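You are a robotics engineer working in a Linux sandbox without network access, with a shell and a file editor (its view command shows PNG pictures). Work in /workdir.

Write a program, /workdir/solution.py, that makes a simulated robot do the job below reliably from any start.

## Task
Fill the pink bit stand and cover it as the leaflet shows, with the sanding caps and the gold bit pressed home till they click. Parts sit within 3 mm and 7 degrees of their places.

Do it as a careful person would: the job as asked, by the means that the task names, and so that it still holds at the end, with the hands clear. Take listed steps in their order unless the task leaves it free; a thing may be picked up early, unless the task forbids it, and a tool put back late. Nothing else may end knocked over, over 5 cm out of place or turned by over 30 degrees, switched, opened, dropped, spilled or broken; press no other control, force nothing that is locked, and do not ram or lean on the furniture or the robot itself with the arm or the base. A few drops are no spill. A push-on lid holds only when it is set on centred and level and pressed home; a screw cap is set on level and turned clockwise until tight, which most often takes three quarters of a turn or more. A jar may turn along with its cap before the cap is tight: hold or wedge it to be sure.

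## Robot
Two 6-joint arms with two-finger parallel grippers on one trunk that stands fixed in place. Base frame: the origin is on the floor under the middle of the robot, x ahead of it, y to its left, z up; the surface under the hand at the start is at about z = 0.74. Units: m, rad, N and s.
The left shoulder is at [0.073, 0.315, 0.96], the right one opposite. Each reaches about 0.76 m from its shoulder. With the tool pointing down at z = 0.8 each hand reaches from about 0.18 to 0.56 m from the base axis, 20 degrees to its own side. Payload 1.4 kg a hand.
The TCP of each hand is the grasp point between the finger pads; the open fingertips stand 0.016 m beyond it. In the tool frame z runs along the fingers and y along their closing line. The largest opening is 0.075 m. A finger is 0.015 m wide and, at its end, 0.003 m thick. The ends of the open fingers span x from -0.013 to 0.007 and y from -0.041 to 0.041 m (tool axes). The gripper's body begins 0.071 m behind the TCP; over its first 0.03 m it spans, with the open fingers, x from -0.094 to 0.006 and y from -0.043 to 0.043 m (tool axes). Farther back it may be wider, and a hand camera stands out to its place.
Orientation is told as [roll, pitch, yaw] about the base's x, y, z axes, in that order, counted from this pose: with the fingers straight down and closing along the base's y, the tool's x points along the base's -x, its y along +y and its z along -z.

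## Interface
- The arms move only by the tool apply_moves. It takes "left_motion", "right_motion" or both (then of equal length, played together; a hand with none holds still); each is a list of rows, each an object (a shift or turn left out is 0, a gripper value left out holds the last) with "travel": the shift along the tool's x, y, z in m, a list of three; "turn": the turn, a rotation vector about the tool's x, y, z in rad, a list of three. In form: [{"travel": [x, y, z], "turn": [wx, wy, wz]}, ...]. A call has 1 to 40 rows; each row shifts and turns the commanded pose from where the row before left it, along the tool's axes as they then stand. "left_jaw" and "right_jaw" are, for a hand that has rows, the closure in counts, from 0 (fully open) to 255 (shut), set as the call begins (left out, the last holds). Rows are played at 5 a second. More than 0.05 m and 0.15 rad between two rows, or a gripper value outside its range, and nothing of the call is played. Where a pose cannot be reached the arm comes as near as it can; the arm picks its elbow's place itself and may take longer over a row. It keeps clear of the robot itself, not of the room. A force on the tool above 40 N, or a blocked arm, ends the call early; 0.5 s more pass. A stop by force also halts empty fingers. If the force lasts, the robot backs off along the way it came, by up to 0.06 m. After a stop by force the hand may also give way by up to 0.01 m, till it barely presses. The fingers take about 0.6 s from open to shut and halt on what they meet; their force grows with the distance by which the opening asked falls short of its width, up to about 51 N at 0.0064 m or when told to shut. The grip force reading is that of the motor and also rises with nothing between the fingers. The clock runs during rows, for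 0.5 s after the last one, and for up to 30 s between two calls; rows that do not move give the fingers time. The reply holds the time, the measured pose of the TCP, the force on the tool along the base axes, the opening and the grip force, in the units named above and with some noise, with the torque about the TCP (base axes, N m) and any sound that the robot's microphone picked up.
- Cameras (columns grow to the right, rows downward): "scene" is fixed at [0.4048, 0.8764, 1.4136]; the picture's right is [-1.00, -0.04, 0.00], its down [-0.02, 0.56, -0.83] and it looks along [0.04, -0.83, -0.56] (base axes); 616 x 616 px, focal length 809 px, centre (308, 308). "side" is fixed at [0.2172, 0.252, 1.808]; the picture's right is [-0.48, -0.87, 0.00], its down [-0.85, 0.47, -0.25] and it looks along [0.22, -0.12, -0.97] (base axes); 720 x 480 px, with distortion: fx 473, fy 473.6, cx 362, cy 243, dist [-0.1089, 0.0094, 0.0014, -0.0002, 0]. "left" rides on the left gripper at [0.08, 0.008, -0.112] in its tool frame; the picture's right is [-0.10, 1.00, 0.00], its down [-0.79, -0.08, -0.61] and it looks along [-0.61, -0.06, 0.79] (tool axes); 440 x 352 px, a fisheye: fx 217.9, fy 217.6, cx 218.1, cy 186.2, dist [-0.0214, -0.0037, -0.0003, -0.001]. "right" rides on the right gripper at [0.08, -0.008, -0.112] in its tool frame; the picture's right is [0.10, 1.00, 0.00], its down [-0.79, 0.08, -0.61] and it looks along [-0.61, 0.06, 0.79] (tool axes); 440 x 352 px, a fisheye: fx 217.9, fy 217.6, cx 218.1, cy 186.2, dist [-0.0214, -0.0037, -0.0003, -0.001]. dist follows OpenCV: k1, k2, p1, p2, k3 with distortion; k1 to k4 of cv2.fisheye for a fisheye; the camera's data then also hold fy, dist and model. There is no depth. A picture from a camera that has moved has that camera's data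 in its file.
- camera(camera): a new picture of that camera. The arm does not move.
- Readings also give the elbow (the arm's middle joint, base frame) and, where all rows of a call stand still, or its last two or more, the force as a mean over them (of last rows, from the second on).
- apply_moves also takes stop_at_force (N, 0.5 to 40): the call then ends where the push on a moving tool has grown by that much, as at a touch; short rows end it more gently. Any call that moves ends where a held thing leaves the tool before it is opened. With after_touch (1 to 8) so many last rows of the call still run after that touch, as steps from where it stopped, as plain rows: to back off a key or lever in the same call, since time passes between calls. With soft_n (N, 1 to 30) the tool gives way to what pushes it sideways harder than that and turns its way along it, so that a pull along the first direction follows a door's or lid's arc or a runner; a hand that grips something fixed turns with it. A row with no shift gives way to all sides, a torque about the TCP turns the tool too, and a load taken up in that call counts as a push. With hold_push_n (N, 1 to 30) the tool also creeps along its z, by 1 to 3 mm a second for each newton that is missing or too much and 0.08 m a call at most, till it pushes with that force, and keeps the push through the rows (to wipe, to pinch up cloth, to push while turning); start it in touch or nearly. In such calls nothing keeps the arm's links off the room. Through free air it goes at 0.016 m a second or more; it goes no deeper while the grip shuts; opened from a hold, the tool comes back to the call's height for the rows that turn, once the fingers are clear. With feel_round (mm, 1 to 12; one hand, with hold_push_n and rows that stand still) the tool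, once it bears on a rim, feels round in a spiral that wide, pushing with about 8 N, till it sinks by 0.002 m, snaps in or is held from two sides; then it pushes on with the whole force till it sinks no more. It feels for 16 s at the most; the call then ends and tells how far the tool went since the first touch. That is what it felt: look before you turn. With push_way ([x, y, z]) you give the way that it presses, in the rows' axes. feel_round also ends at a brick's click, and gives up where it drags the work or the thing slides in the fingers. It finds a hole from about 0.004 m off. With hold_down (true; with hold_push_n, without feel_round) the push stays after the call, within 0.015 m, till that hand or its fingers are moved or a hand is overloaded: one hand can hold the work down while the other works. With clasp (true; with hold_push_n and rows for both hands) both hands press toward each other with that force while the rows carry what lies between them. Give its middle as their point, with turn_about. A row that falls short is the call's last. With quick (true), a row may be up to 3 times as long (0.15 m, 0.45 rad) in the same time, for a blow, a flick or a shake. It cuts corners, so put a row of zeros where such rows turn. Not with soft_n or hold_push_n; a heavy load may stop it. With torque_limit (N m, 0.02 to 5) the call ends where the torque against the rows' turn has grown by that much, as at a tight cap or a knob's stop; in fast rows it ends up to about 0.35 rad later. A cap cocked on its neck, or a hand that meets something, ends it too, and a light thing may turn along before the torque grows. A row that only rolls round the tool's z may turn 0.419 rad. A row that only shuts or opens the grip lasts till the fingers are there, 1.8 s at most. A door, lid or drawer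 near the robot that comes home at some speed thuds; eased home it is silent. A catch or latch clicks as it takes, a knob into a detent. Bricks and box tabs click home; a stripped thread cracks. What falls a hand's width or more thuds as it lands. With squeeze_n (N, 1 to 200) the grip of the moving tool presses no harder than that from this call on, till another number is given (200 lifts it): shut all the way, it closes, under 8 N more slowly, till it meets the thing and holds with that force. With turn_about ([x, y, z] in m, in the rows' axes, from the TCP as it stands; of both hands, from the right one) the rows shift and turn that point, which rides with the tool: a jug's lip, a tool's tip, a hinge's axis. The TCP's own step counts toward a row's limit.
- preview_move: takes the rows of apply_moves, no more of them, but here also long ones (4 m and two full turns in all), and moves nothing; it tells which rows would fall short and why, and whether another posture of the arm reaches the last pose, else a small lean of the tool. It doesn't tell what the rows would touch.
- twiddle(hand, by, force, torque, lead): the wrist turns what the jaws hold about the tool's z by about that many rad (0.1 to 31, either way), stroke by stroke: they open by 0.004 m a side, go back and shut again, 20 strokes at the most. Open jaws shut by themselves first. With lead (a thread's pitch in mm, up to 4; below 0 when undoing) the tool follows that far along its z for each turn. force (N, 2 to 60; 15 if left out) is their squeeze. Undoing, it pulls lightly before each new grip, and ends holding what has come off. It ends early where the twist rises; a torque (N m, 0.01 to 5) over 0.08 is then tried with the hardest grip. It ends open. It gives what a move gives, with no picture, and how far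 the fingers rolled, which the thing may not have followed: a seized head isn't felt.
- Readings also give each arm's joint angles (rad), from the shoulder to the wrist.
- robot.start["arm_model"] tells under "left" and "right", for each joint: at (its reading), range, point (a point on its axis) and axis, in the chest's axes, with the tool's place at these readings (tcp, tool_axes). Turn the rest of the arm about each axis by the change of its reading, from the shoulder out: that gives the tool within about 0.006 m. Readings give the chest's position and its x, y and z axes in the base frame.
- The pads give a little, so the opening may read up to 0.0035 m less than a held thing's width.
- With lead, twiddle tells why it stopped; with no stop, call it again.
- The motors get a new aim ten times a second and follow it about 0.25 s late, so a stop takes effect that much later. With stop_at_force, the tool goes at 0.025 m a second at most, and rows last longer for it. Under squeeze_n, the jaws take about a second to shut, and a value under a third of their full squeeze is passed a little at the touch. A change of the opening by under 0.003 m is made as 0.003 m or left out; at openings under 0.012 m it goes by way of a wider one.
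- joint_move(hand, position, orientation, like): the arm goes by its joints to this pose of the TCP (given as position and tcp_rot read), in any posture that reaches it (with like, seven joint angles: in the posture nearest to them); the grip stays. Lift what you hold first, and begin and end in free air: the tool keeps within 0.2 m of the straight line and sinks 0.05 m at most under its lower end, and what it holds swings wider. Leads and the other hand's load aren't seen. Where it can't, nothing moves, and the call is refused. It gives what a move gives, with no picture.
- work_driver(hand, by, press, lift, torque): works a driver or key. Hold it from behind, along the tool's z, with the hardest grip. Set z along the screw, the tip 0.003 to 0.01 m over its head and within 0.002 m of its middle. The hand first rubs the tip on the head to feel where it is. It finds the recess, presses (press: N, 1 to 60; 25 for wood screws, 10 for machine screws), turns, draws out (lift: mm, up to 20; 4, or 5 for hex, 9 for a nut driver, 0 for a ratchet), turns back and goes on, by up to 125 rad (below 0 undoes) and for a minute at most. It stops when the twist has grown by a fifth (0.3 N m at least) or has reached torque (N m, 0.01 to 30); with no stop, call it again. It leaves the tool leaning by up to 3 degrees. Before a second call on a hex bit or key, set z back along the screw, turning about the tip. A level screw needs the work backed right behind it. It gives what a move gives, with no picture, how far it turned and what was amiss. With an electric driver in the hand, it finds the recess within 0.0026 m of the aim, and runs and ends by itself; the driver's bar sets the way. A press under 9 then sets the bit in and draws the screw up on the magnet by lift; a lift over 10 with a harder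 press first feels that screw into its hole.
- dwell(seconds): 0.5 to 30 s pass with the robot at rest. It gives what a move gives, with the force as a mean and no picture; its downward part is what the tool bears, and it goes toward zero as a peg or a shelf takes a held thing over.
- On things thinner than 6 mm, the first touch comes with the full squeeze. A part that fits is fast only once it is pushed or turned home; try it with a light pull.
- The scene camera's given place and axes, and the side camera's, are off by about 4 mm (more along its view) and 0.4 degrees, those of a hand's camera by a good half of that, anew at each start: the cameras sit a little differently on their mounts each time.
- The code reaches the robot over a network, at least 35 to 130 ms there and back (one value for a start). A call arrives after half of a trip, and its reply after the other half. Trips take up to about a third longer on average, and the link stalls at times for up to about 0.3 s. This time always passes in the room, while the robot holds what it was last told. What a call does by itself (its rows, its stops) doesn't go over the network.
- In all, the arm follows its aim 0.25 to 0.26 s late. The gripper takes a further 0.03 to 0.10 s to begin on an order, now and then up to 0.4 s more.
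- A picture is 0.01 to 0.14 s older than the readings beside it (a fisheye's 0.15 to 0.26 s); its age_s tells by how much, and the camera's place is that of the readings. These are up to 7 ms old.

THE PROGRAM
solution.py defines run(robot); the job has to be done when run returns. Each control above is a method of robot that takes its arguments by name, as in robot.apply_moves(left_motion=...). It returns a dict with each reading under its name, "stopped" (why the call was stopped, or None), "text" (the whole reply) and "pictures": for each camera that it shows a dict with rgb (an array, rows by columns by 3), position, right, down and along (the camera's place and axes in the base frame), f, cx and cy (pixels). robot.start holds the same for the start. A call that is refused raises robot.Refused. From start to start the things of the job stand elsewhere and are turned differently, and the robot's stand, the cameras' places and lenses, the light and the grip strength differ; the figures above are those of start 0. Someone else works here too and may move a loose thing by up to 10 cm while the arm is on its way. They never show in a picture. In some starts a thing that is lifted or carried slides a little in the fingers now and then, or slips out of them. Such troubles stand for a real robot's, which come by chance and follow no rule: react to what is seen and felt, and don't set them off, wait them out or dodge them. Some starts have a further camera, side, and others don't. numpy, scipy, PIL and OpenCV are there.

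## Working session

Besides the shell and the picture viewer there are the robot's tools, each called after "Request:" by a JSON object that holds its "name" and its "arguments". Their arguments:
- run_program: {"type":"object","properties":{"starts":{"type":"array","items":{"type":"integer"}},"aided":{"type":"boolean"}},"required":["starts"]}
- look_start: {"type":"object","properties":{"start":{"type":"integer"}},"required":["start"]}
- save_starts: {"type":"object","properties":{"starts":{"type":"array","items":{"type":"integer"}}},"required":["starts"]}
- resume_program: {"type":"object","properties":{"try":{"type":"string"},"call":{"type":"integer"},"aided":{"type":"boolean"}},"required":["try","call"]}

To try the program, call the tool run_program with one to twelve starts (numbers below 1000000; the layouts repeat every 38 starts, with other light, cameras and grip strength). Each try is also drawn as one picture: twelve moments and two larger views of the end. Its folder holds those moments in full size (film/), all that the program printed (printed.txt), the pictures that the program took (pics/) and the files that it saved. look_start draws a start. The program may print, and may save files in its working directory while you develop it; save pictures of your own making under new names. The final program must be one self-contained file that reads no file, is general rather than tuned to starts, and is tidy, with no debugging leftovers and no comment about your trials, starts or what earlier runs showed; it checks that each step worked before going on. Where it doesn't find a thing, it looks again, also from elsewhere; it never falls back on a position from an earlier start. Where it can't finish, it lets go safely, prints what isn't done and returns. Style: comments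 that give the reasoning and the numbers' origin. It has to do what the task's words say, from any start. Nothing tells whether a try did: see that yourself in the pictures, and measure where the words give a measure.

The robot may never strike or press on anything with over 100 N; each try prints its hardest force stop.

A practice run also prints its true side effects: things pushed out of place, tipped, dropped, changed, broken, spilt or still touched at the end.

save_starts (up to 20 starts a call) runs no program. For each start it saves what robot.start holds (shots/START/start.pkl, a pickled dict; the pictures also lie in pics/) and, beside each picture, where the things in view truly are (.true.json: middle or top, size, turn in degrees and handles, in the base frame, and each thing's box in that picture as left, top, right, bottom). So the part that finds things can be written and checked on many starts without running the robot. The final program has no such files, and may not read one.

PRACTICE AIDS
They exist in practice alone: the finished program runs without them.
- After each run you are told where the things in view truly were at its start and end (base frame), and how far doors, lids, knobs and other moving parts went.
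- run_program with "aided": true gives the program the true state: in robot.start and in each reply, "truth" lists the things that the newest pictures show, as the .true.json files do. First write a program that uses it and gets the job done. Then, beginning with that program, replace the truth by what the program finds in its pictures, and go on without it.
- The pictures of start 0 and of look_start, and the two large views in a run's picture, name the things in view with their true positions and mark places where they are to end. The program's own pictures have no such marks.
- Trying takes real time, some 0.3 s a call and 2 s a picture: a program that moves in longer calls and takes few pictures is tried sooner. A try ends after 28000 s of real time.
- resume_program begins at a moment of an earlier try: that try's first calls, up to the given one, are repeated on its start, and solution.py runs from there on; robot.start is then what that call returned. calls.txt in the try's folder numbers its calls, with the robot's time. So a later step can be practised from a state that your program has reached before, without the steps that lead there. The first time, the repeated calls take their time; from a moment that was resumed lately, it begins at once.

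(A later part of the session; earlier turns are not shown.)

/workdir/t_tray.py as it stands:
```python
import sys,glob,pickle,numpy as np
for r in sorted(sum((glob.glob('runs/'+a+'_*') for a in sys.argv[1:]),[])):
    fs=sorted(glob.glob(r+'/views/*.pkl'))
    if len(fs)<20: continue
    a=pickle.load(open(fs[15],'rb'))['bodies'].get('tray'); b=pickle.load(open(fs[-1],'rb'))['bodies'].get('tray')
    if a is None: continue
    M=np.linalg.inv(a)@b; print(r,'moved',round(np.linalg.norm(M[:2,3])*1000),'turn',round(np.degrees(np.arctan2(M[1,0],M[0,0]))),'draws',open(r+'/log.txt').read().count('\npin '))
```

Request:
{"name": "run_program", "arguments": {"starts": [2000,2001,2002,2003,2004,2005,2006,2007,2008,2009,2010,2011], "aided": true}}

```text
start 2000: the program ran to its end; ended at 2600 s after 1411 calls; force stops 0; side effects: none; picture: runs/055_start2000/film.png
truly, at the start (base frame, m): bit stand middle [0.476, 0.032, 0.765], turned 8.0 degrees; orange polisher middle [0.66, 0.357, 0.746], turned -132.0 degrees; blue polisher middle [0.573, 0.311, 0.746], turned -3.0 degrees; green polisher middle [0.544, 0.478, 0.746], turned -57.0 degrees; yellow polisher middle [0.426, 0.244, 0.752], turned 19.0 degrees; pink polisher middle [0.522, 0.242, 0.769], turned -90.0 degrees; white polisher middle [0.574, 0.243, 0.746], turned 179.0 degrees; small mandrel middle [0.522, 0.274, 0.765], turned -90.0 degrees; medium mandrel middle [0.458, 0.306, 0.767], turned -90.0 degrees; large mandrel middle [0.49, 0.338, 0.77], turned -90.0 degrees; purple brush bit middle [0.522, 0.306, 0.767], turned -90.0 degrees; red felt bit middle [0.457, 0.21, 0.746], turned 90.0 degrees; drill handpiece middle [0.577, -0.122, 0.799], turned -91.0 degrees; clear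 dust cover middle [0.491, -0.229, 0.783], turned -164.0 degrees; small sanding cap middle [0.396, 0.241, 0.745], turned -122.0 degrees; medium sanding cap middle [0.422, 0.33, 0.755], turned -90.0 degrees
truly, at the end (base frame, m): bit stand middle [0.476, 0.032, 0.765], turned 8.0 degrees; orange polisher middle [0.375, 0.033, 0.767], turned -6.0 degrees; blue polisher middle [0.406, 0.038, 0.77], turned 154.0 degrees; green polisher middle [0.435, 0.042, 0.767], turned 43.0 degrees; yellow polisher middle [0.465, 0.046, 0.767], turned 16.0 degrees; pink polisher middle [0.494, 0.051, 0.769], turned -126.0 degrees; white polisher middle [0.524, 0.055, 0.767], turned -104.0 degrees; medium mandrel middle [0.425, 0.008, 0.768], turned -152.0 degrees; large mandrel middle [0.454, 0.013, 0.77], turned -133.0 degrees; purple brush bit middle [0.483, 0.017, 0.768], turned -133.0 degrees; red felt bit middle [0.514, 0.021, 0.766], turned -136.0 degrees; drill handpiece middle [0.578, 0.047, 0.803], turned -38.0 degrees; clear dust cover middle [0.453, 0.029, 0.787], turned -172.0 degrees; small sanding cap middle [0.396, 0.003, 0.782], turned 104.0 degrees; medium sanding cap middle [0.426, 0.009, 0.784], turned -113.0 degrees; large sanding cap middle [0.453, 0.013, 0.786], turned -180.0 degrees
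Setback: the tray comes along
Setback: the large mandrel has to be taken anew
Setback: the small cap cannot be put in as it is held
Setback: the large cap cannot be put in as it is held
Setback: the cover does not sit
Setback: the right arm stopped: out of reach
All is in its place.
t 2600 cpu 114 calls 1411 views 367

start 2001: the program ran to its end; ended at 2207 s after 1272 calls; force stops 1, the hardest at 40 N; side effects: none; picture: runs/055_start2001/film.png
truly, at the start (base frame, m): bit stand middle [0.473, -0.144, 0.765], turned -122.0 degrees; orange polisher middle [0.496, 0.074, 0.767], turned -93.0 degrees; blue polisher middle [0.605, 0.136, 0.746], turned 176.0 degrees; green polisher middle [0.526, 0.02, 0.76], turned 86.0 degrees; yellow polisher middle [0.563, 0.101, 0.747], turned 49.0 degrees; pink polisher middle [0.424, 0.02, 0.752], turned -179.0 degrees; white polisher middle [0.383, 0.144, 0.746], turned -166.0 degrees; small mandrel middle [0.528, 0.072, 0.765], turned -93.0 degrees; medium mandrel middle [0.576, 0.057, 0.746], turned 171.0 degrees; large mandrel middle [0.499, 0.138, 0.77], turned -93.0 degrees; purple brush bit middle [0.53, 0.104, 0.767], turned -93.0 degrees; red felt bit middle [0.667, -0.33, 0.746], turned -96.0 degrees; drill handpiece middle [0.576, -0.337, 0.799], turned -86.0 degrees; clear dust cover middle [0.498, -0.402, 0.783], turned -86.0 degrees; small sanding cap middle [0.428, 0.053, 0.753], turned -93.0 degrees; medium sanding cap middle [0.444, 0.148, 0.752], turned -18.0 degrees
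truly, at the end (base frame, m): bit stand middle [0.473, -0.144, 0.765], turned -122.0 degrees; orange polisher middle [0.171, 0.16, 0.746], turned 20.0 degrees; blue polisher middle [0.524, -0.093, 0.769], turned 153.0 degrees; green polisher middle [0.508, -0.118, 0.767], turned 127.0 degrees; yellow polisher middle [0.492, -0.144, 0.767], turned 62.0 degrees; pink polisher middle [0.476, -0.169, 0.769], turned 53.0 degrees; white polisher middle [0.459, -0.194, 0.767], turned -110.0 degrees; medium mandrel middle [0.489, -0.089, 0.767], turned -61.0 degrees; large mandrel middle [0.473, -0.115, 0.77], turned -91.0 degrees; purple brush bit middle [0.456, -0.14, 0.768], turned -79.0 degrees; red felt bit middle [0.44, -0.165, 0.766], turned 73.0 degrees; drill handpiece middle [0.417, -0.231, 0.803], turned -78.0 degrees; clear dust cover middle [0.485, -0.122, 0.787], turned -122.0 degrees; medium sanding cap middle [0.49, -0.089, 0.784], turned -177.0 degrees; large sanding cap middle [0.473, -0.116, 0.786], turned -93.0 degrees; gold carbide bit middle [0.417, -0.231, 0.863], turned -127.0 degrees
Setback: the right arm stopped: stopped in row 13 (right hand): the held thing left the tool; the commanded pose is now the measured one
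Setback: no way to take the orange
Setback: no way to take the orange
Setback: no way to take the orange
Setback: no way to take the orange
Setback: no way to take the orange
Setback: no way to take the orange
Setback: no way to take the orange
Setback: no way to take the orange
Setback: the left arm stopped: stopped in row 1 (left hand): the force on the tool passed its limit at 40 N (the readings are from after the stop); the commanded pose is now the measured one
Not done: orange
t 2207 cpu 110 calls 1272 views 334

start 2002: the program ran to its end; ended at 2093 s after 1152 calls; force stops 0; side effects: none; picture: runs/055_start2002/film.png
truly, at the start (base frame, m): bit stand middle [0.489, -0.076, 0.765], turned -151.0 degrees; orange polisher middle [0.398, 0.135, 0.746], turned 0.0 degrees; blue polisher middle [0.522, 0.238, 0.77], turned -90.0 degrees; green polisher middle [0.558, 0.166, 0.747], turned 45.0 degrees; yellow polisher middle [0.397, 0.218, 0.746], turned -171.0 degrees; pink polisher middle [0.553, 0.097, 0.746], turned -15.0 degrees; white polisher middle [0.449, 0.115, 0.746], turned 79.0 degrees; small mandrel middle [0.522, 0.174, 0.765], turned -90.0 degrees; medium mandrel middle [0.558, 0.206, 0.752], turned -41.0 degrees; large mandrel middle [0.466, 0.246, 0.769], turned 121.0 degrees; purple brush bit middle [0.522, 0.206, 0.767], turned -90.0 degrees; red felt bit middle [0.458, 0.174, 0.766], turned -90.0 degrees; drill handpiece middle [0.575, -0.235, 0.799], turned -90.0 degrees; clear dust cover middle [0.47, -0.335, 0.783], turned 107.0 degrees; small sanding cap middle [0.422, 0.15, 0.753], turned -90.0 degrees; medium sanding cap middle [0.426, 0.253, 0.752], turned 66.0 degrees
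truly, at the end (base frame, m): bit stand middle [0.489, -0.076, 0.765], turned -151.0 degrees; orange polisher middle [0.583, -0.041, 0.767], turned 55.0 degrees; blue polisher middle [0.556, -0.056, 0.77], turned -50.0 degrees; green polisher middle [0.531, -0.071, 0.767], turned 34.0 degrees; yellow polisher middle [0.504, -0.085, 0.767], turned 51.0 degrees; pink polisher middle [0.478, -0.1, 0.77], turned 65.0 degrees; white polisher middle [0.452, -0.114, 0.767], turned 23.0 degrees; small mandrel middle [0.554, -0.021, 0.765], turned -62.0 degrees; medium mandrel middle [0.529, -0.036, 0.768], turned 39.0 degrees; purple brush bit middle [0.477, -0.065, 0.768], turned 8.0 degrees; red felt bit middle [0.449, -0.079, 0.767], turned -136.0 degrees; drill handpiece middle [0.398, -0.126, 0.803], turned -80.0 degrees; clear dust cover middle [0.511, -0.064, 0.787], turned -151.0 degrees; small sanding cap middle [0.554, -0.021, 0.782], turned -81.0 degrees; medium sanding cap middle [0.529, -0.037, 0.784], turned 106.0 degrees; large sanding cap middle [0.502, -0.05, 0.786], turned -113.0 degrees
All is in its place.
t 2093 cpu 90 calls 1152 views 295

start 2003: the program ran to its end; ended at 1947 s after 1138 calls; force stops 0; side effects: none; picture: runs/055_start2003/film.png
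truly, at the start (base frame, m): bit stand middle [0.437, -0.045, 0.765], turned 137.0 degrees; orange polisher middle [0.49, 0.174, 0.767], turned -90.0 degrees; blue polisher middle [0.538, 0.265, 0.746], turned -94.0 degrees; green polisher middle [0.391, 0.187, 0.746], turned 22.0 degrees; yellow polisher middle [0.589, 0.075, 0.746], turned -14.0 degrees; pink polisher middle [0.554, 0.152, 0.752], turned -8.0 degrees; white polisher middle [0.458, 0.238, 0.767], turned -90.0 degrees; small mandrel middle [0.522, 0.174, 0.765], turned -90.0 degrees; medium mandrel middle [0.552, 0.192, 0.752], turned -12.0 degrees; large mandrel middle [0.49, 0.238, 0.77], turned -90.0 degrees; purple brush bit middle [0.559, 0.245, 0.747], turned 45.0 degrees; red felt bit middle [0.458, 0.174, 0.766], turned -90.0 degrees; drill handpiece middle [0.575, -0.235, 0.799], turned -90.0 degrees; clear dust cover middle [0.398, -0.303, 0.781], turned -23.0 degrees; small sanding cap middle [0.424, 0.266, 0.745], turned -131.0 degrees; medium sanding cap middle [0.422, 0.23, 0.755], turned -90.0 degrees
truly, at the end (base frame, m): bit stand middle [0.437, -0.045, 0.765], turned 137.0 degrees; orange polisher middle [0.499, -0.124, 0.767], turned -107.0 degrees; blue polisher middle [0.477, -0.104, 0.77], turned 54.0 degrees; green polisher middle [0.456, -0.083, 0.767], turned 84.0 degrees; yellow polisher middle [0.434, -0.064, 0.767], turned 42.0 degrees; pink polisher middle [0.411, -0.043, 0.77], turned -86.0 degrees; white polisher middle [0.39, -0.023, 0.767], turned -52.0 degrees; small mandrel middle [0.511, -0.091, 0.766], turned -149.0 degrees; medium mandrel middle [0.489, -0.07, 0.768], turned 96.0 degrees; large mandrel middle [0.467, -0.051, 0.77], turned -146.0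 degrees; purple brush bit middle [0.444, -0.03, 0.768], turned -28.0 degrees; red felt bit middle [0.423, -0.009, 0.767], turned -103.0 degrees; drill handpiece middle [0.362, 0.025, 0.803], turned -51.0 degrees; clear dust cover middle [0.455, -0.062, 0.787], turned -43.0 degrees; small sanding cap middle [0.512, -0.091, 0.782], turned -148.0 degrees; medium sanding cap middle [0.49, -0.07, 0.784], turned -138.0 degrees
Setback: the small cap cannot be put in as it is held
All is in its place.
t 1946 cpu 92 calls 1138 views 268

start 2004: the program ran to its end; ended at 3009 s after 1569 calls; force stops 0; side effects: none; picture: runs/055_start2004/film.png
truly, at the start (base frame, m): bit stand middle [0.423, -0.037, 0.765], turned 147.0 degrees; orange polisher middle [0.448, 0.263, 0.746], turned 88.0 degrees; blue polisher middle [0.474, 0.239, 0.77], turned 117.0 degrees; green polisher middle [0.399, 0.235, 0.747], turned -98.0 degrees; yellow polisher middle [0.442, 0.198, 0.767], turned 119.0 degrees; pink polisher middle [0.464, 0.158, 0.77], turned 18.0 degrees; white polisher middle [0.449, 0.116, 0.746], turned 61.0 degrees; small mandrel middle [0.522, 0.174, 0.765], turned -90.0 degrees; medium mandrel middle [0.406, 0.116, 0.746], turned 39.0 degrees; large mandrel middle [0.598, 0.115, 0.748], turned -174.0 degrees; purple brush bit middle [0.413, 0.265, 0.752], turned 16.0 degrees; red felt bit middle [0.546, 0.18, 0.752], turned 0.0 degrees; drill handpiece middle [0.582, -0.228, 0.799], turned -89.0 degrees; clear dust cover middle [0.436, -0.311, 0.782], turned -163.0 degrees; small sanding cap middle [0.422, 0.15, 0.753], turned -90.0 degrees; medium sanding cap middle [0.426, 0.229, 0.755], turned -91.0 degrees
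truly, at the end (base frame, m): bit stand middle [0.423, -0.037, 0.765], turned 147.0 degrees; orange polisher middle [0.498, -0.106, 0.767], turned 1.0 degrees; blue polisher middle [0.473, -0.088, 0.769], turned 102.0 degrees; green polisher middle [0.447, -0.072, 0.767], turned -178.0 degrees; yellow polisher middle [0.422, -0.055, 0.767], turned 91.0 degrees; pink polisher middle [0.397, -0.039, 0.77], turned 4.0 degrees; white polisher middle [0.373, -0.022, 0.767], turned -11.0 degrees; small mandrel middle [0.503, -0.07, 0.766], turned -105.0 degrees; medium mandrel middle [0.477, -0.053, 0.768], turned 92.0 degrees; large mandrel middle [0.453, -0.037, 0.77], turned 10.0 degrees; purple brush bit middle [0.427, -0.021, 0.767], turned 82.0 degrees; red felt bit middle [0.402, -0.005, 0.767], turned -8.0 degrees; drill handpiece middle [0.337, 0.02, 0.803], turned -40.0 degrees; clear dust cover middle [0.443, -0.051, 0.787], turned 147.0 degrees; small sanding cap middle [0.504, -0.071, 0.782], turned -124.0 degrees; medium sanding cap middle [0.477, -0.052, 0.784], turned -136.0 degrees
Setback: the blue cannot be put in as it is held
Setback: the left arm stopped: stopped in row 9 (left hand): the held thing left the tool; the commanded pose is now the measured one
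Setback: no way to take the pink
Setback: the right arm stopped: stopped in row 2 (right hand): the held thing left the tool; the commanded pose is now the measured one
Setback: no way to take the medium mandrel
Setback: the fingers did not close on the medium mandrel
Setback: no way to take the medium mandrel
Setback: the large cap cannot be put in as it is held
All is in its place.
t 3009 cpu 159 calls 1569 views 408

start 2005: the program ran to its end; ended at 1805 s after 1034 calls; force stops 0; side effects: none; picture: runs/055_start2005/film.png
truly, at the start (base frame, m): bit stand middle [0.469, -0.143, 0.765], turned -85.0 degrees; orange polisher middle [0.592, 0.1, 0.746], turned -173.0 degrees; blue polisher middle [0.524, 0.026, 0.768], turned 0.0 degrees; green polisher middle [0.62, 0.159, 0.746], turned -156.0 degrees; yellow polisher middle [0.429, 0.098, 0.752], turned 19.0 degrees; pink polisher middle [0.563, 0.048, 0.747], turned 70.0 degrees; white polisher middle [0.458, 0.138, 0.767], turned -90.0 degrees; small mandrel middle [0.522, 0.074, 0.765], turned -90.0 degrees; medium mandrel middle [0.432, 0.048, 0.752], turned -8.0 degrees; large mandrel middle [0.401, 0.108, 0.748], turned -101.0 degrees; purple brush bit middle [0.409, 0.141, 0.752], turned 157.0 degrees; red felt bit middle [0.464, 0.015, 0.746], turned 85.0 degrees; drill handpiece middle [0.575, -0.335, 0.799], turned -90.0 degrees; clear dust cover middle [0.418, -0.409, 0.781], turned 89.0 degrees; small sanding cap middle [0.499, 0.016, 0.745], turned -44.0 degrees; medium sanding cap middle [0.551, 0.129, 0.752], turned 26.0 degrees
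truly, at the end (base frame, m): bit stand middle [0.469, -0.143, 0.765], turned -85.0 degrees; orange polisher middle [0.477, -0.043, 0.767], turned -18.0 degrees; blue polisher middle [0.479, -0.073, 0.769], turned -73.0 degrees; green polisher middle [0.482, -0.103, 0.767], turned 74.0 degrees; yellow polisher middle [0.484, -0.133, 0.767], turned 90.0 degrees; pink polisher middle [0.487, -0.163, 0.769], turned 151.0 degrees; white polisher middle [0.49, -0.192, 0.767], turned -97.0 degrees; medium mandrel middle [0.448, -0.091, 0.768], turned 38.0 degrees; large mandrel middle [0.452, -0.121, 0.77], turned 64.0 degrees; purple brush bit middle [0.453, -0.15, 0.768], turned 110.0 degrees; red felt bit middle [0.457, -0.18, 0.766], turned 150.0 degrees; drill handpiece middle [0.478, -0.246, 0.803], turned -74.0 degrees; clear dust cover middle [0.467, -0.119, 0.787], turned 95.0 degrees; small sanding cap middle [0.447, -0.062, 0.782], turned 123.0 degrees; medium sanding cap middle [0.448, -0.092, 0.784], turned 89.0 degrees; large sanding cap middle [0.453, -0.122, 0.786], turned 99.0 degrees
Setback: the left arm stopped: stopped in row 15 (left hand): the held thing left the tool; the commanded pose is now the measured one
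All is in its place.
t 1805 cpu 98 calls 1034 views 255

start 2006: the program ran to its end; ended at 1770 s after 1024 calls; force stops 0; side effects: none; picture: runs/055_start2006/film.png
truly, at the start (base frame, m): bit stand middle [0.455, -0.098, 0.765], turned 6.0 degrees; orange polisher middle [0.403, 0.155, 0.747], turned -79.0 degrees; blue polisher middle [0.54, 0.115, 0.746], turned -91.0 degrees; green polisher middle [0.43, 0.191, 0.752], turned -149.0 degrees; yellow polisher middle [0.56, 0.188, 0.747], turned -34.0 degrees; pink polisher middle [0.522, 0.142, 0.769], turned -90.0 degrees; white polisher middle [0.458, 0.238, 0.767], turned -90.0 degrees; small mandrel middle [0.522, 0.174, 0.765], turned -90.0 degrees; medium mandrel middle [0.547, 0.144, 0.752], turned 166.0 degrees; large mandrel middle [0.49, 0.238, 0.77], turned -90.0 degrees; purple brush bit middle [0.462, 0.108, 0.746], turned 80.0 degrees; red felt bit middle [0.458, 0.174, 0.766], turned -90.0 degrees; drill handpiece middle [0.575, -0.235, 0.799], turned -90.0 degrees; clear dust cover middle [0.423, -0.339, 0.782], turned -105.0 degrees; small sanding cap middle [0.385, 0.195, 0.745], turned -161.0 degrees; medium sanding cap middle [0.414, 0.246, 0.752], turned -14.0 degrees
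truly, at the end (base frame, m): bit stand middle [0.455, -0.098, 0.765], turned 6.0 degrees; orange polisher middle [0.354, -0.092, 0.767], turned -10.0 degrees; blue polisher middle [0.384, -0.089, 0.769], turned 30.0 degrees; green polisher middle [0.414, -0.086, 0.767], turned -13.0 degrees; yellow polisher middle [0.444, -0.083, 0.767], turned 131.0 degrees; pink polisher middle [0.474, -0.081, 0.769], turned -129.0 degrees; white polisher middle [0.504, -0.077, 0.767], turned -139.0 degrees; medium mandrel middle [0.403, -0.12, 0.768], turned 71.0 degrees; large mandrel middle [0.432, -0.117, 0.77], turned -161.0 degrees; purple brush bit middle [0.462, -0.114, 0.768], turned 0.0 degrees; red felt bit middle [0.492, -0.111, 0.766], turned -176.0 degrees; drill handpiece middle [0.558, -0.088, 0.803], turned -67.0 degrees; clear dust cover middle [0.431, -0.1, 0.787], turned 6.0 degrees; small sanding cap middle [0.372, -0.123, 0.782], turned -99.0 degrees; medium sanding cap middle [0.403, -0.121, 0.784], turned 169.0 degrees; large sanding cap middle [0.431, -0.117, 0.787], turned -165.0 degrees
Setback: a straight move is out of reach
Setback: the fingers did not close on the medium mandrel
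Setback: the medium cap cannot be put in as it is held
All is in its place.
t 1770 cpu 87 calls 1024 views 261

start 2007: the program ran to its end; ended at 1995 s after 1181 calls; force stops 0; side effects: none; picture: runs/055_start2007/film.png
truly, at the start (base frame, m): bit stand middle [0.526, -0.085, 0.765], turned -147.0 degrees; orange polisher middle [0.383, 0.112, 0.746], turned 18.0 degrees; blue polisher middle [0.572, 0.188, 0.769], turned -90.0 degrees; green polisher middle [0.508, 0.092, 0.767], turned -90.0 degrees; yellow polisher middle [0.544, 0.058, 0.746], turned -100.0 degrees; pink polisher middle [0.474, 0.208, 0.752], turned -66.0 degrees; white polisher middle [0.503, 0.151, 0.768], turned -72.0 degrees; medium mandrel middle [0.61, 0.146, 0.752], turned -55.0 degrees; large mandrel middle [0.529, 0.216, 0.748], turned -90.0 degrees; purple brush bit middle [0.61, 0.187, 0.747], turned 164.0 degrees; red felt bit middle [0.605, 0.079, 0.752], turned -151.0 degrees; drill handpiece middle [0.613, -0.265, 0.799], turned -77.0 degrees; clear dust cover middle [0.544, -0.323, 0.783], turned -81.0 degrees; small sanding cap middle [0.472, 0.1, 0.753], turned -90.0 degrees; medium sanding cap middle [0.472, 0.18, 0.755], turned -90.0 degrees; large sanding cap middle [0.472, 0.14, 0.758], turned -90.0 degrees
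truly, at the end (base frame, m): bit stand middle [0.526, -0.085, 0.765], turned -147.0 degrees; orange polisher middle [0.618, -0.043, 0.767], turned 65.0 degrees; blue polisher middle [0.593, -0.059, 0.77], turned -172.0 degrees; green polisher middle [0.568, -0.076, 0.767], turned -110.0 degrees; yellow polisher middle [0.543, -0.093, 0.767], turned 68.0 degrees; pink polisher middle [0.518, -0.11, 0.77], turned 41.0 degrees; white polisher middle [0.493, -0.126, 0.767], turned -92.0 degrees; medium mandrel middle [0.563, -0.041, 0.768], turned 37.0 degrees; large mandrel middle [0.539, -0.058, 0.77], turned 61.0 degrees; purple brush bit middle [0.513, -0.075, 0.767], turned 119.0 degrees; red felt bit middle [0.488, -0.09, 0.766], turned 58.0 degrees; drill handpiece middle [0.439, -0.141, 0.803], turned -45.0 degrees; clear dust cover middle [0.546, -0.072, 0.787], turned 33.0 degrees; small sanding cap middle [0.588, -0.026, 0.783], turned -81.0 degrees; medium sanding cap middle [0.563, -0.041, 0.785], turned -125.0 degrees; large sanding cap middle [0.54, -0.058, 0.786], turned -127.0 degrees
All is in its place.
t 1995 cpu 97 calls 1181 views 276

start 2008: the program ran to its end; ended at 1855 s after 1110 calls; force stops 0; side effects: none; picture: runs/055_start2008/film.png
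truly, at the start (base frame, m): bit stand middle [0.431, -0.173, 0.765], turned -172.0 degrees; orange polisher middle [0.549, 0.205, 0.746], turned -155.0 degrees; blue polisher middle [0.522, 0.138, 0.769], turned -90.0 degrees; green polisher middle [0.447, 0.015, 0.746], turned 86.0 degrees; yellow polisher middle [0.501, 0.001, 0.746], turned 88.0 degrees; pink polisher middle [0.522, 0.042, 0.769], turned -90.0 degrees; white polisher middle [0.458, 0.138, 0.767], turned -90.0 degrees; small mandrel middle [0.522, 0.074, 0.765], turned -90.0 degrees; medium mandrel middle [0.556, 0.088, 0.747], turned 125.0 degrees; large mandrel middle [0.49, 0.138, 0.77], turned -90.0 degrees; purple brush bit middle [0.556, 0.135, 0.747], turned 54.0 degrees; red felt bit middle [0.458, 0.074, 0.766], turned -90.0 degrees; drill handpiece middle [0.562, -0.316, 0.799], turned -76.0 degrees; clear dust cover middle [0.419, -0.44, 0.782], turned -17.0 degrees; small sanding cap middle [0.405, 0.063, 0.751], turned -81.0 degrees; medium sanding cap middle [0.416, 0.136, 0.752], turned -61.0 degrees
truly, at the end (base frame, m): bit stand middle [0.431, -0.173, 0.765], turned -172.0 degrees; orange polisher middle [0.531, -0.175, 0.767], turned 29.0 degrees; blue polisher middle [0.501, -0.18, 0.77], turned -150.0 degrees; green polisher middle [0.472, -0.184, 0.767], turned 23.0 degrees; yellow polisher middle [0.442, -0.187, 0.767], turned 15.0 degrees; pink polisher middle [0.413, -0.192, 0.769], turned -167.0 degrees; white polisher middle [0.383, -0.196, 0.767], turned -157.0 degrees; medium mandrel middle [0.483, -0.151, 0.767], turned -14.0 degrees; large mandrel middle [0.453, -0.153, 0.77], turned -86.0 degrees; purple brush bit middle [0.423, -0.158, 0.767], turned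 17.0 degrees; red felt bit middle [0.393, -0.162, 0.766], turned -58.0 degrees; drill handpiece middle [0.328, -0.188, 0.803], turned -9.0 degrees; clear dust cover middle [0.454, -0.17, 0.787], turned 8.0 degrees; small sanding cap middle [0.514, -0.147, 0.782], turned 143.0 degrees; medium sanding cap middle [0.484, -0.151, 0.784], turned 83.0 degrees; large sanding cap middle [0.454, -0.153, 0.786], turned -85.0 degrees
Setback: the yellow is no longer where it was
All is in its place.
t 1855 cpu 83 calls 1110 views 256

start 2009: the program ran to its end; ended at 2185 s after 1186 calls; force stops 0; side effects: none; picture: runs/055_start2009/film.png
truly, at the start (base frame, m): bit stand middle [0.467, -0.09, 0.765], turned -11.0 degrees; orange polisher middle [0.492, 0.181, 0.767], turned -89.0 degrees; blue polisher middle [0.561, 0.242, 0.747], turned 147.0 degrees; green polisher middle [0.506, 0.115, 0.746], turned -85.0 degrees; yellow polisher middle [0.554, 0.188, 0.752], turned -171.0 degrees; pink polisher middle [0.525, 0.15, 0.769], turned -89.0 degrees; white polisher middle [0.456, 0.209, 0.767], turned 164.0 degrees; small mandrel middle [0.524, 0.182, 0.765], turned -89.0 degrees; medium mandrel middle [0.384, 0.123, 0.746], turned -1.0 degrees; large mandrel middle [0.491, 0.245, 0.77], turned -89.0 degrees; purple brush bit middle [0.562, 0.132, 0.747], turned 78.0 degrees; red felt bit middle [0.46, 0.18, 0.766], turned -89.0 degrees; drill handpiece middle [0.564, -0.226, 0.799], turned -78.0 degrees; clear dust cover middle [0.482, -0.287, 0.783], turned -90.0 degrees; small sanding cap middle [0.409, 0.278, 0.745], turned 75.0 degrees; medium sanding cap middle [0.422, 0.235, 0.755], turned -89.0 degrees
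truly, at the end (base frame, m): bit stand middle [0.467, -0.09, 0.765], turned -11.0 degrees; orange polisher middle [0.372, -0.055, 0.767], turned -126.0 degrees; blue polisher middle [0.402, -0.061, 0.769], turned -16.0 degrees; green polisher middle [0.431, -0.066, 0.767], turned 174.0 degrees; yellow polisher middle [0.46, -0.072, 0.767], turned 83.0 degrees; pink polisher middle [0.49, -0.078, 0.77], turned -125.0 degrees; white polisher middle [0.52, -0.084, 0.767], turned 56.0 degrees; small mandrel middle [0.381, -0.09, 0.766], turned -84.0 degrees; medium mandrel middle [0.41, -0.095, 0.768], turned 174.0 degrees; large mandrel middle [0.44, -0.101, 0.77], turned -177.0 degrees; purple brush bit middle [0.469, -0.107, 0.767], turned 24.0 degrees; red felt bit middle [0.498, -0.113, 0.767], turned -128.0 degrees; drill handpiece middle [0.569, -0.109, 0.803], turned -74.0 degrees; clear dust cover middle [0.442, -0.085, 0.787], turned -11.0 degrees; small sanding cap middle [0.381, -0.091, 0.782], turned -34.0 degrees; medium sanding cap middle [0.409, -0.095, 0.784], turned -151.0 degrees
Setback: the white cannot be put in as it is held
All is in its place.
t 2185 cpu 106 calls 1186 views 307

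start 2010: the program ran to its end; ended at 2324 s after 1342 calls; force stops 1, the hardest at 40 N; side effects: none; picture: runs/055_start2010/film.png
truly, at the start (base frame, m): bit stand middle [0.476, -0.045, 0.765], turned 137.0 degrees; orange polisher middle [0.416, 0.22, 0.752], turned 0.0 degrees; blue polisher middle [0.522, 0.238, 0.769], turned -90.0 degrees; green polisher middle [0.486, 0.178, 0.768], turned -26.0 degrees; yellow polisher middle [0.49, 0.206, 0.767], turned -90.0 degrees; pink polisher middle [0.536, 0.112, 0.746], turned -83.0 degrees; white polisher middle [0.458, 0.238, 0.767], turned -90.0 degrees; small mandrel middle [0.522, 0.174, 0.765], turned -90.0 degrees; medium mandrel middle [0.417, 0.126, 0.747], turned -22.0 degrees; large mandrel middle [0.49, 0.238, 0.77], turned -90.0 degrees; purple brush bit middle [0.551, 0.221, 0.752], turned 172.0 degrees; red felt bit middle [0.565, 0.18, 0.752], turned -77.0 degrees; drill handpiece middle [0.576, -0.24, 0.799], turned -85.0 degrees; clear dust cover middle [0.479, -0.318, 0.783], turned 3.0 degrees; small sanding cap middle [0.587, 0.267, 0.745], turned -142.0 degrees; medium sanding cap middle [0.414, 0.269, 0.746], turned 74.0 degrees
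truly, at the end (base frame, m): bit stand middle [0.476, -0.045, 0.765], turned 137.0 degrees; orange polisher middle [0.537, -0.124, 0.767], turned 91.0 degrees; blue polisher middle [0.516, -0.103, 0.77], turned -149.0 degrees; green polisher middle [0.493, -0.084, 0.767], turned -149.0 degrees; yellow polisher middle [0.472, -0.063, 0.767], turned 137.0 degrees; pink polisher middle [0.45, -0.043, 0.769], turned 99.0 degrees; white polisher middle [0.428, -0.021, 0.767], turned -124.0 degrees; small mandrel middle [0.549, -0.091, 0.766], turned -115.0 degrees; medium mandrel middle [0.527, -0.071, 0.768], turned -168.0 degrees; large mandrel middle [0.506, -0.05, 0.77], turned 176.0 degrees; purple brush bit middle [0.483, -0.03, 0.768], turned 51.0 degrees; red felt bit middle [0.461, -0.01, 0.767], turned 131.0 degrees; drill handpiece middle [0.401, 0.026, 0.803], turned -54.0 degrees; clear dust cover middle [0.493, -0.063, 0.787], turned -43.0 degrees; small sanding cap middle [0.55, -0.092, 0.782], turned 112.0 degrees; medium sanding cap middle [0.526, -0.072, 0.784], turned 134.0 degrees
Setback: the right arm stopped: stopped in row 2 (right hand): the force on the tool passed its limit at 40 N (the readings are from after the stop); the commanded pose is now the measured one
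All is in its place.
t 2324 cpu 117 calls 1342 views 332

start 2011: the program ran to its end; ended at 3322 s after 1807 calls; force stops 0; side effects: none; picture: runs/055_start2011/film.png
truly, at the start (base frame, m): bit stand middle [0.476, 0.063, 0.765], turned -91.0 degrees; orange polisher middle [0.557, 0.292, 0.747], turned 116.0 degrees; blue polisher middle [0.513, 0.348, 0.769], turned 23.0 degrees; green polisher middle [0.578, 0.253, 0.746], turned 165.0 degrees; yellow polisher middle [0.551, 0.229, 0.748], turned 1.0 degrees; pink polisher middle [0.522, 0.242, 0.769], turned -90.0 degrees; white polisher middle [0.458, 0.338, 0.767], turned -90.0 degrees; small mandrel middle [0.522, 0.274, 0.765], turned -90.0 degrees; medium mandrel middle [0.458, 0.306, 0.767], turned -90.0 degrees; large mandrel middle [0.412, 0.367, 0.748], turned -93.0 degrees; purple brush bit middle [0.465, 0.364, 0.746], turned 93.0 degrees; red felt bit middle [0.458, 0.274, 0.766], turned -90.0 degrees; drill handpiece middle [0.579, -0.139, 0.799], turned -87.0 degrees; clear dust cover middle [0.468, -0.228, 0.783], turned -54.0 degrees; small sanding cap middle [0.566, 0.353, 0.745], turned 15.0 degrees; medium sanding cap middle [0.421, 0.299, 0.752], turned 80.0 degrees
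truly, at the end (base frame, m): bit stand middle [0.476, 0.063, 0.765], turned -91.0 degrees; orange polisher middle [0.494, 0.163, 0.767], turned 63.0 degrees; blue polisher middle [0.572, 0.33, 0.765], turned -12.0 degrees; green polisher middle [0.493, 0.103, 0.767], turned -38.0 degrees; yellow polisher middle [0.492, 0.073, 0.767], turned 73.0 degrees; pink polisher middle [0.491, 0.042, 0.77], turned 124.0 degrees; white polisher middle [0.491, 0.012, 0.767], turned 141.0 degrees; small mandrel middle [0.461, 0.148, 0.766], turned 50.0 degrees; medium mandrel middle [0.461, 0.119, 0.768], turned 149.0 degrees; purple brush bit middle [0.459, 0.059, 0.768], turned 24.0 degrees; red felt bit middle [0.459, 0.029, 0.766], turned -22.0 degrees; drill handpiece middle [0.474, -0.04, 0.803], turned -83.0 degrees; clear dust cover middle [0.476, 0.088, 0.787], turned -91.0 degrees; small sanding cap middle [0.461, 0.147, 0.782], turned -147.0 degrees; medium sanding cap middle [0.461, 0.119, 0.784], turned -60.0 degrees; large sanding cap middle [0.462, 0.087, 0.786], turned -70.0 degrees
Setback: the left arm stopped: stopped in row 12 (left hand): the held thing left the tool; the commanded pose is now the measured one
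Setback: the blue has to be taken anew
Setback: the left arm stopped: stopped in row 12 (left hand): the held thing left the tool; the commanded pose is now the measured one
Setback: the blue has to be taken anew
Setback: the blue is no longer where it was
Setback: the left arm stopped: stopped in row 25 (left hand): the held thing left the tool; the commanded pose is now the measured one
Setback: the blue has to be taken anew
Setback: the blue is no longer where it was
Setback: the fingers did not close on the blue
Setback: the left arm stopped: stopped in row 4 (left hand): the held thing left the tool; the commanded pose is now the measured one
Setback: the left arm stopped: stopped in row 5 (left hand): the held thing left the tool; the commanded pose is now the measured one
Setback: the fingers did not close on the blue
Setback: the tray is no longer where it was
Not done: blue, the tray is out of its place
t 3322 cpu 254 calls 1807 views 488
```

```bash
cd /workdir; grep -v "^  \[v" runs/055_start2001/log.txt | sed -n '1,110p' | cut -c1-220
```

```text
rough tray [0.486, 0.102, 0.74]
rough stand [0.446, -0.16, 0.74]
rough stand [0.472, -0.123, 0.74]
rough plate [0.522, -0.384, 0.74]
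rough cover [0.494, -0.392, 0.744]
  fit orange m0.51 [496, 73, 779] [0.0, 0.0, 1.0] err [-1.3 -0.6 -0.7] tilt 0
  fit blue m0.49 [607, 114, 746] [-0.16, -0.99, 0.02] err [-2.3 -0.  -0. ] tilt 90
  fit green m0.65 [525, 21, 771] [0.11, 0.34, 0.93] err [-0.2  0.1 -1.1] tilt 23
  fit yellow m0.59 [575, 86, 746] [0.69, -0.72, -0.03] err [-0.2  0.  -0.4] tilt 93
  fit pink m0.63 [422, 38, 752] [0.06, 0.99, 0.09] err [-0.8  0.9 -1.6] tilt 90
  fit white m0.65 [390, 138, 747] [0.16, -0.98, 0.07] err [-2.6 -1.  -0.3] tilt 90
  fit purple m0.74 [533, 101, 781] [0.0, 0.0, 1.0] err [-1.1  0.6 -0.2] tilt 0
  fit small cap m0.57 [426, 57, 753] [0.0, 0.0, 1.0] err [-1.9 -0.2 -0.3] tilt 0
  fit medium cap m0.56 [450, 150, 752] [0.34, 0.94, -0.0] err [-1.7 -0.7 -0.3] tilt 90
  fit large cap m0.58 [431, 97, 757] [0.0, 0.0, 1.0] 
  fit small mandrel m0.48 [529, 69, 779] [0.0, 0.0, 1.0] err [-0.7  0.5 -0.2] tilt 0
  fit medium mandrel m0.47 [573, 38, 745] [-0.18, -0.98, -0.12] err [-1.1  1.3  0.9] tilt 94
  fit large mandrel m0.63 [504, 137, 783] [0.0, 0.0, 1.0] err [-1.2  0.6 -0.7] tilt 1
  fit gold m0.61 [493, 41, 778] [0.0, 0.0, 1.0] 
===== orange 1 t 86.2
  fit orange m0.67 [497, 73, 779] [0.0, 0.0, 1.0] err [-0.8 -0.2 -0.7] tilt 0
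options [(np.float64(0.01), 'orange', True)]
take orange right risk 0.01 slant 26 w 12.0 open 28 z [0.33, 0.29, -0.9] foot [13.8  0.  38.2] h [28.4]
recheck 0.51 1.0 [-0. -0.  0.] ['tray', 'stand']
miss [0.1 1.  0.1] push 1.6
  shut 6 11.4 5.9 [3.0, 2.5, 1.4] t 135.4
  shut 200 10.7 50.1 [0.0, 0.0, -0.4] t 137.0
width 10.7 planned 12.0
   tray share 0.58
   tray lift [ 0.9 -1.7  0.8]
   << 62 ['heard: thud', 'stopped in row 13 (right hand): the held thing left the tool; the commanded pose is now the measured one'] stopped in row 13 (right hand): the held thing left the tool; the commanded pose is now
!!!!! SETBACK the right arm stopped: stopped in row 13 (right hand): the held thing left the tool; the commanded pose is now the measured one
===== green 1 t 143.4
  fit green m0.81 [525, 22, 771] [0.04, 0.3, 0.95] err [ 1.1  0.8 -1.1] tilt 23
options [(np.float64(0.04), 'green', True)]
take green left risk 0.04 slant 40 w 12.0 open 28 z [-0.04, -0.85, -0.53] foot [24.3  0.  37.3] h [7.1]
recheck 0.3 1.0 [0.4 0.4 0. ] ['stand', 'tray']
miss [-0.8 -0.   0.2] push 1.2
  shut 6 11.4 5.9 [-3.3, 1.0, 0.6] t 176.2
  shut 200 11.0 50.0 [-1.1, 0.7, 0.8] t 177.8
width 11.0 planned 12.0
  gauge green 0.91 foot shift [-0.   0.   1.5] swing -3
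goal risk 0.0 slant 38
poke [-0.5  0. ] [0.2 0.6] [ 0.2 -1.4] depth 9.8 lag 1.2 push 1.0 
seat green 0.78 0.65 2.2 [ 0.3  1.2 -1.5] 2
===== blue 1 t 214.3
  fit blue m0.46 [671, 140, 746] [0.84, -0.54, -0.0] err [-1.1  1.9  0. ] tilt 90
options [(np.float64(2.11), 'blue', True), (np.float64(0.16), 'blue', False)]
take blue left risk 0.06 slant 137 w 12.0 open 35 z [0.59, -0.41, -0.69] foot [23.   0.  -9.1] h [0.6]
recheck 0.57 1.0 [-0.4 -0.   0. ] ['tray', 'stand']
miss [-0.6  0.   0.2] push 2.4
  shut 6 11.0 9.7 [1.9, -1.2, 0.1] t 238.9
  shut 200 10.7 44.3 [-1.3, 0.7, -0.2] t 240.5
width 10.7 planned 12.0
lay blue left risk 0.06 slant 137 w 12.0 open 18 z [0.36, 0.63, -0.69] foot [23.   0.  -9.1] h [1.5]
  shut 200 0.1 38.6 [-0.3, 0.0, -0.1] t 258.9
===== blue 2 t 258.9
  fit blue m0.80 [348, 298, 747] [0.48, 0.88, 0.06] err [-2.3 -0.1 -0.1] tilt 90
options [(np.float64(0.06), 'blue', True)]
take blue left risk 0.06 slant 50 w 12.0 open 33 z [-0.28, -0.52, -0.81] foot [22.  0. 31.] h [1.7]
recheck 0.54 1.0 [-0.8 -0.   0. ] ['tray']
miss [-0.2  0.1 -0.8] push 1.2
  shut 6 10.9 19.9 [-2.0, -0.2, 1.3] t 288.3
  shut 200 10.7 45.8 [-0.4, -0.3, 0.0] t 289.9
width 10.7 planned 12.0
  gauge blue 0.82 foot shift [ 0.7  0.  -0.1] swing 4
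goal risk 0.0 slant 54
poke [-0.3 -0.4] [-0.  -0.3] [-0.1 -1.5] depth 9.2 lag 1.8 push 1.0 
seat blue 0.73 0.6 2.17 [-0.1  0.  -1.6] 1
===== orange 2 t 327.1
  fit orange m0.56 [174, 193, 746] [-0.28, 0.96, 0.0] err [-3.  -2.8 -0. ] tilt 90
  fit orange m0.65 [173, 194, 746] [-0.28, 0.96, 0.04] err [-3.8 -2.1 -0.2] tilt 90
options [(np.float64(1.83), 'orange', True), (np.float64(1.89), 'orange', False)]
!!!!! SETBACK no way to take the orange
===== orange 3 t 423.9
  fit orange m0.60 [173, 194, 746] [-0.3, 0.95, 0.01] err [-3.9 -1.9 -0. ] tilt 90
options [(np.float64(1.85), 'orange', True), (np.float64(1.9), 'orange', False)]
!!!!! SETBACK no way to take the orange
===== orange 4 t 436.0
  fit orange m0.54 [173, 194, 746] [-0.29, 0.96, 0.02] err [-3.5 -1.6 -0.1] tilt 90
options [(np.float64(1.83), 'orange', True), (np.float64(1.89), 'orange', False)]
!!!!! SETBACK no way to take the orange
===== orange 5 t 445.2
  fit orange m0.69 [173, 194, 746] [-0.29, 0.96, 0.03] err [-3.8 -2.2 -0.1] tilt 90
options [(np.float64(1.83), 'orange', True), (np.float64(1.89), 'orange', False)]
!!!!! SETBACK no way to take the orange
===== orange 6 t 456.5
  fit orange m0.64 [173, 194, 747] [-0.26, 0.96, 0.1] err [-3.7 -2.2 -0.4] tilt 90
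options [(np.float64(1.81), 'orange', True), (np.float64(1.94), 'orange', False)]
!!!!! SETBACK no way to take the orange
===== orange 7 t 467.6
  fit orange m0.66 [174, 193, 746] [-0.29, 0.96, 0.01] err [-3.  -2.5 -0. ] tilt 90
options [(np.float64(1.83), 'orange', True), (np.float64(1.92), 'orange', False)]
!!!!! SETBACK no way to take the orange
===== orange 8 t 479.7
  fit orange m0.63 [173, 194, 746] [-0.28, 0.96, -0.0] err [-3.5 -1.8  0.1] tilt 90
options [(np.float64(1.83), 'orange', True), (np.float64(1.93), 'orange', False)]
!!!!! SETBACK no way to take the orange
===== orange 9 t 489.7
  fit orange m0.65 [173, 193, 746] [-0.27, 0.96, 0.06] err [-3.5 -2.4 -0.2] tilt 90
options [(np.float64(1.83), 'orange', True), (np.float64(1.94), 'orange', False)]
!!!!! SETBACK no way to take the orange
===== yellow 1 t 500.3
  fit yellow m0.64 [575, 87, 746] [0.72, -0.69, -0.03] err [-1.8  1.2 -0.3] tilt 93
options [(np.float64(2.12), 'yellow', True), (np.float64(0.25), 'yellow', False)]
take yellow left risk 0.15 slant 121 w 12.0 open 23 z [0.28, -0.4, -0.87] foot [34.2  0.  -4.9] h [0.9]
recheck 0.65 0.79 [-0.8  0.8  0. ] ['tray', 'stand']
miss [-0.8 -0.5  0.8] push 1.2
  shut 6 11.2 6.2 [0.4, -0.1, 0.6] t 526.2
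  shut 200 11.0 50.2 [-4.6, 1.5, 1.6] t 527.9
```

```bash
cd /workdir; grep -v "^  \[v" runs/055_start2011/log.txt | grep -n "=====\|SETBACK\|^take\|^lay\|^pin\|^push\|options\|width" | sed -n '1,90p' | cut -c1-200; python t_tray.py 055
```

```text
21:===== blue 1 t 87.8
23:options [(np.float64(0.01), 'blue', True)]
24:take blue left risk 0.01 slant 0 w 12.0 open 28 z [0.0, -0.01, -1.0] foot [-1.5  0.  37.9] h [27.2]
25:pin 0.32 [-37.2 -78.6 -15.4] [ 0.6  0.5 -0.6]
46:width 10.5 planned 12.0
60:!!!!! SETBACK the left arm stopped: stopped in row 12 (left hand): the held thing left the tool; the commanded pose is now the measured one
61:!!!!! SETBACK the blue has to be taken anew
62:===== orange 1 t 220.3
78:options [(np.float64(0.94), 'orange', True), (np.float64(0.31), 'orange', False), (np.float64(0.48), 'green', False)]
79:take orange left risk 0.21 slant -102 w 12.0 open 22 z [-0.15, 0.28, -0.95] foot [-30.1   0.    7.9] h [0.4]
84:width 11.0 planned 12.0
85:lay orange left risk 0.05 slant -102 w 12.0 open 18 z [0.04, 0.21, -0.98] foot [-30.1   0.    7.9] h [4.6]
87:===== blue 2 t 308.4
89:options [(np.float64(0.01), 'blue', True)]
90:take blue left risk 0.01 slant 0 w 12.0 open 30 z [-0.0, 0.0, -1.0] foot [-1.8  0.  37.8] h [27.2]
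91:pin 0.29 [-46.2 -66.9 -14.9] [ 0.2  0.8 -0.6]
117:width 10.5 planned 12.0
147:!!!!! SETBACK the left arm stopped: stopped in row 12 (left hand): the held thing left the tool; the commanded pose is now the measured one
148:!!!!! SETBACK the blue has to be taken anew
149:===== orange 2 t 504.4
163:options [(np.float64(0.06), 'orange', True)]
164:take orange left risk 0.06 slant 53 w 12.0 open 27 z [-0.11, -0.59, -0.8] foot [25.2  0.  31.6] h [1.4]
169:width 10.5 planned 12.0
175:===== green 1 t 618.3
177:options [(np.float64(0.09), 'green', True)]
178:take green left risk 0.09 slant 60 w 12.0 open 25 z [0.08, 0.5, -0.86] foot [24.7  0.  27.4] h [1.8]
183:width 10.7 planned 12.0
190:===== blue 3 t 694.0
192:options [(np.float64(0.02), 'blue', True)]
193:take blue left risk 0.02 slant 11 w 12.0 open 32 z [-0.01, 0.23, -0.97] foot [ 3.5  0.  37.5] h [25.9]
194:pin 0.31 [-60.1 -57.7 -17. ] [ 0.4  0.7 -0.5]
219:!!!!! SETBACK the blue is no longer where it was
220:===== blue 4 t 758.5
234:options [(np.float64(0.04), 'blue', True)]
235:take blue left risk 0.04 slant 7 w 12.0 open 36 z [-0.0, 0.32, -0.95] foot [ 1.8  0.  37.8] h [23.7]
236:pin 0.35 [-97.2 -29.9 -11.7] [ 0.3  0.8 -0.5]
260:width 11.5 planned 12.0
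264:!!!!! SETBACK the left arm stopped: stopped in row 25 (left hand): the held thing left the tool; the commanded pose is now the measured one
265:!!!!! SETBACK the blue has to be taken anew
266:===== blue 5 t 884.7
280:options [(np.float64(0.18), 'blue', True), (np.float64(0.26), 'blue', False)]
281:take blue left risk 0.18 slant -26 w 12.0 open 30 z [-0.0, -0.0, -1.0] foot [-13.    0.   36.1] h [22.1]
282:pin 0.43 [-97.2 -15.3  -7.6] [ 0.3  0.8 -0.5]
300:!!!!! SETBACK the blue is no longer where it was
301:===== blue 6 t 992.6
312:options [(inf, 'blue', True), (np.float64(0.15), 'blue', False)]
313:take blue left risk 0.05 slant -97 w 2.4 open 26 z [0.47, -0.48, -0.74] foot [-8.1  0.   8.1] h [27.1]
318:width 0.1 planned 2.4
319:!!!!! SETBACK the fingers did not close on the blue
320:===== blue 7 t 1070.6
337:options [(np.float64(0.07), 'blue', True)]
338:take blue left risk 0.07 slant 23 w 12.0 open 29 z [0.32, 0.59, -0.74] foot [ 8.7  0.  39.3] h [13.1]
343:width 11.0 planned 12.0
345:!!!!! SETBACK the left arm stopped: stopped in row 4 (left hand): the held thing left the tool; the commanded pose is now the measured one
346:===== blue 8 t 1447.2
360:options [(np.float64(0.07), 'blue', True)]
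361:take blue left risk 0.07 slant -3 w 12.0 open 34 z [0.4, 0.74, -0.54] foot [ 0.6  0.  45. ] h [7.3]
366:!!!!! SETBACK the left arm stopped: stopped in row 5 (left hand): the held thing left the tool; the commanded pose is now the measured one
368:width 0.1 planned 12.0
369:!!!!! SETBACK the fingers did not close on the blue
370:===== blue 9 t 1543.1
373:options [(np.float64(0.08), 'blue', True)]
374:take blue left risk 0.08 slant -17 w 12.0 open 36 z [0.09, 0.25, -0.96] foot [-8.1  0.  36.8] h [19.3]
375:pin 0.29 [-54.  -19.4 -11.4] [ 0.7  0.6 -0.5]
376:!!!!! SETBACK the tray is no longer where it was
377:===== pink 1 t 1578.7
387:options [(np.float64(0.01), 'pink', True)]
388:take pink left risk 0.01 slant -2 w 12.0 open 28 z [-0.01, 0.04, -1.0] foot [-4.2  0.  39.3] h [28.7]
393:width 10.7 planned 12.0
406:===== white 1 t 1732.6
408:options [(np.float64(0.01), 'white', True)]
409:take white left risk 0.01 slant 15 w 12.0 open 31 z [0.2, 0.16, -0.97] foot [ 6.6  0.  39.3] h [27.9]
414:width 11.0 planned 12.0
422:===== yellow 1 t 1801.8
424:options [(np.float64(2.1), 'yellow', True), (np.float64(0.13), 'yellow', False)]
425:take yellow left risk 0.03 slant 90 w 12.0 open 26 z [0.0, 0.0, -1.0] foot [32.   0.  11.8] h [1.7]
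430:width 10.7 planned 12.0
431:lay yellow left risk 0.06 slant 90 w 12.0 open 18 z [0.0, 0.0, -1.0] foot [32.   0.  11.8] h [2.5]
433:===== yellow 2 t 1844.9
435:options [(np.float64(0.06), 'yellow', True)]
436:take yellow left risk 0.06 slant 55 w 12.0 open 32 z [0.11, 0.58, -0.8] foot [21.9  0.  27.8] h [1.6]
441:width 10.5 planned 12.0
446:===== small mandrel 1 t 1919.3
448:options [(np.float64(0.02), 'small mandrel', True)]
449:take small mandrel left risk 0.02 slant 1 w 6.6 open 30 z [0.0, 0.02, -1.0] foot [-0.6  0.  44. ] h [33.3]
454:width 6.5 planned 6.6
465:===== medium mandrel 1 t 2007.0
467:options [(np.float64(0.01), 'medium mandrel', True)]
468:take medium mandrel left risk 0.01 slant 4 w 9.4 open 30 z [0.07, 0.01, -1.0] foot [ 0.1  0.  43.9] h [32.8]
473:width 9.5 planned 9.4
runs/055_start2000 moved 21 turn -20 draws 1
runs/055_start2001 moved 3 turn 2 draws 0
runs/055_start2002 moved 6 turn 1 draws 2
runs/055_start2003 moved 0 turn 0 draws 0
runs/055_start2004 moved 10 turn 5 draws 2
runs/055_start2005 moved 3 turn -2 draws 0
runs/055_start2006 moved 2 turn -2 draws 0
runs/055_start2007 moved 14 turn 8 draws 1
runs/055_start2008 moved 4 turn 1 draws 0
runs/055_start2009 moved 15 turn 11 draws 1
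runs/055_start2010 moved 10 turn -14 draws 2
runs/055_start2011 moved 27 turn -35 draws 6
```

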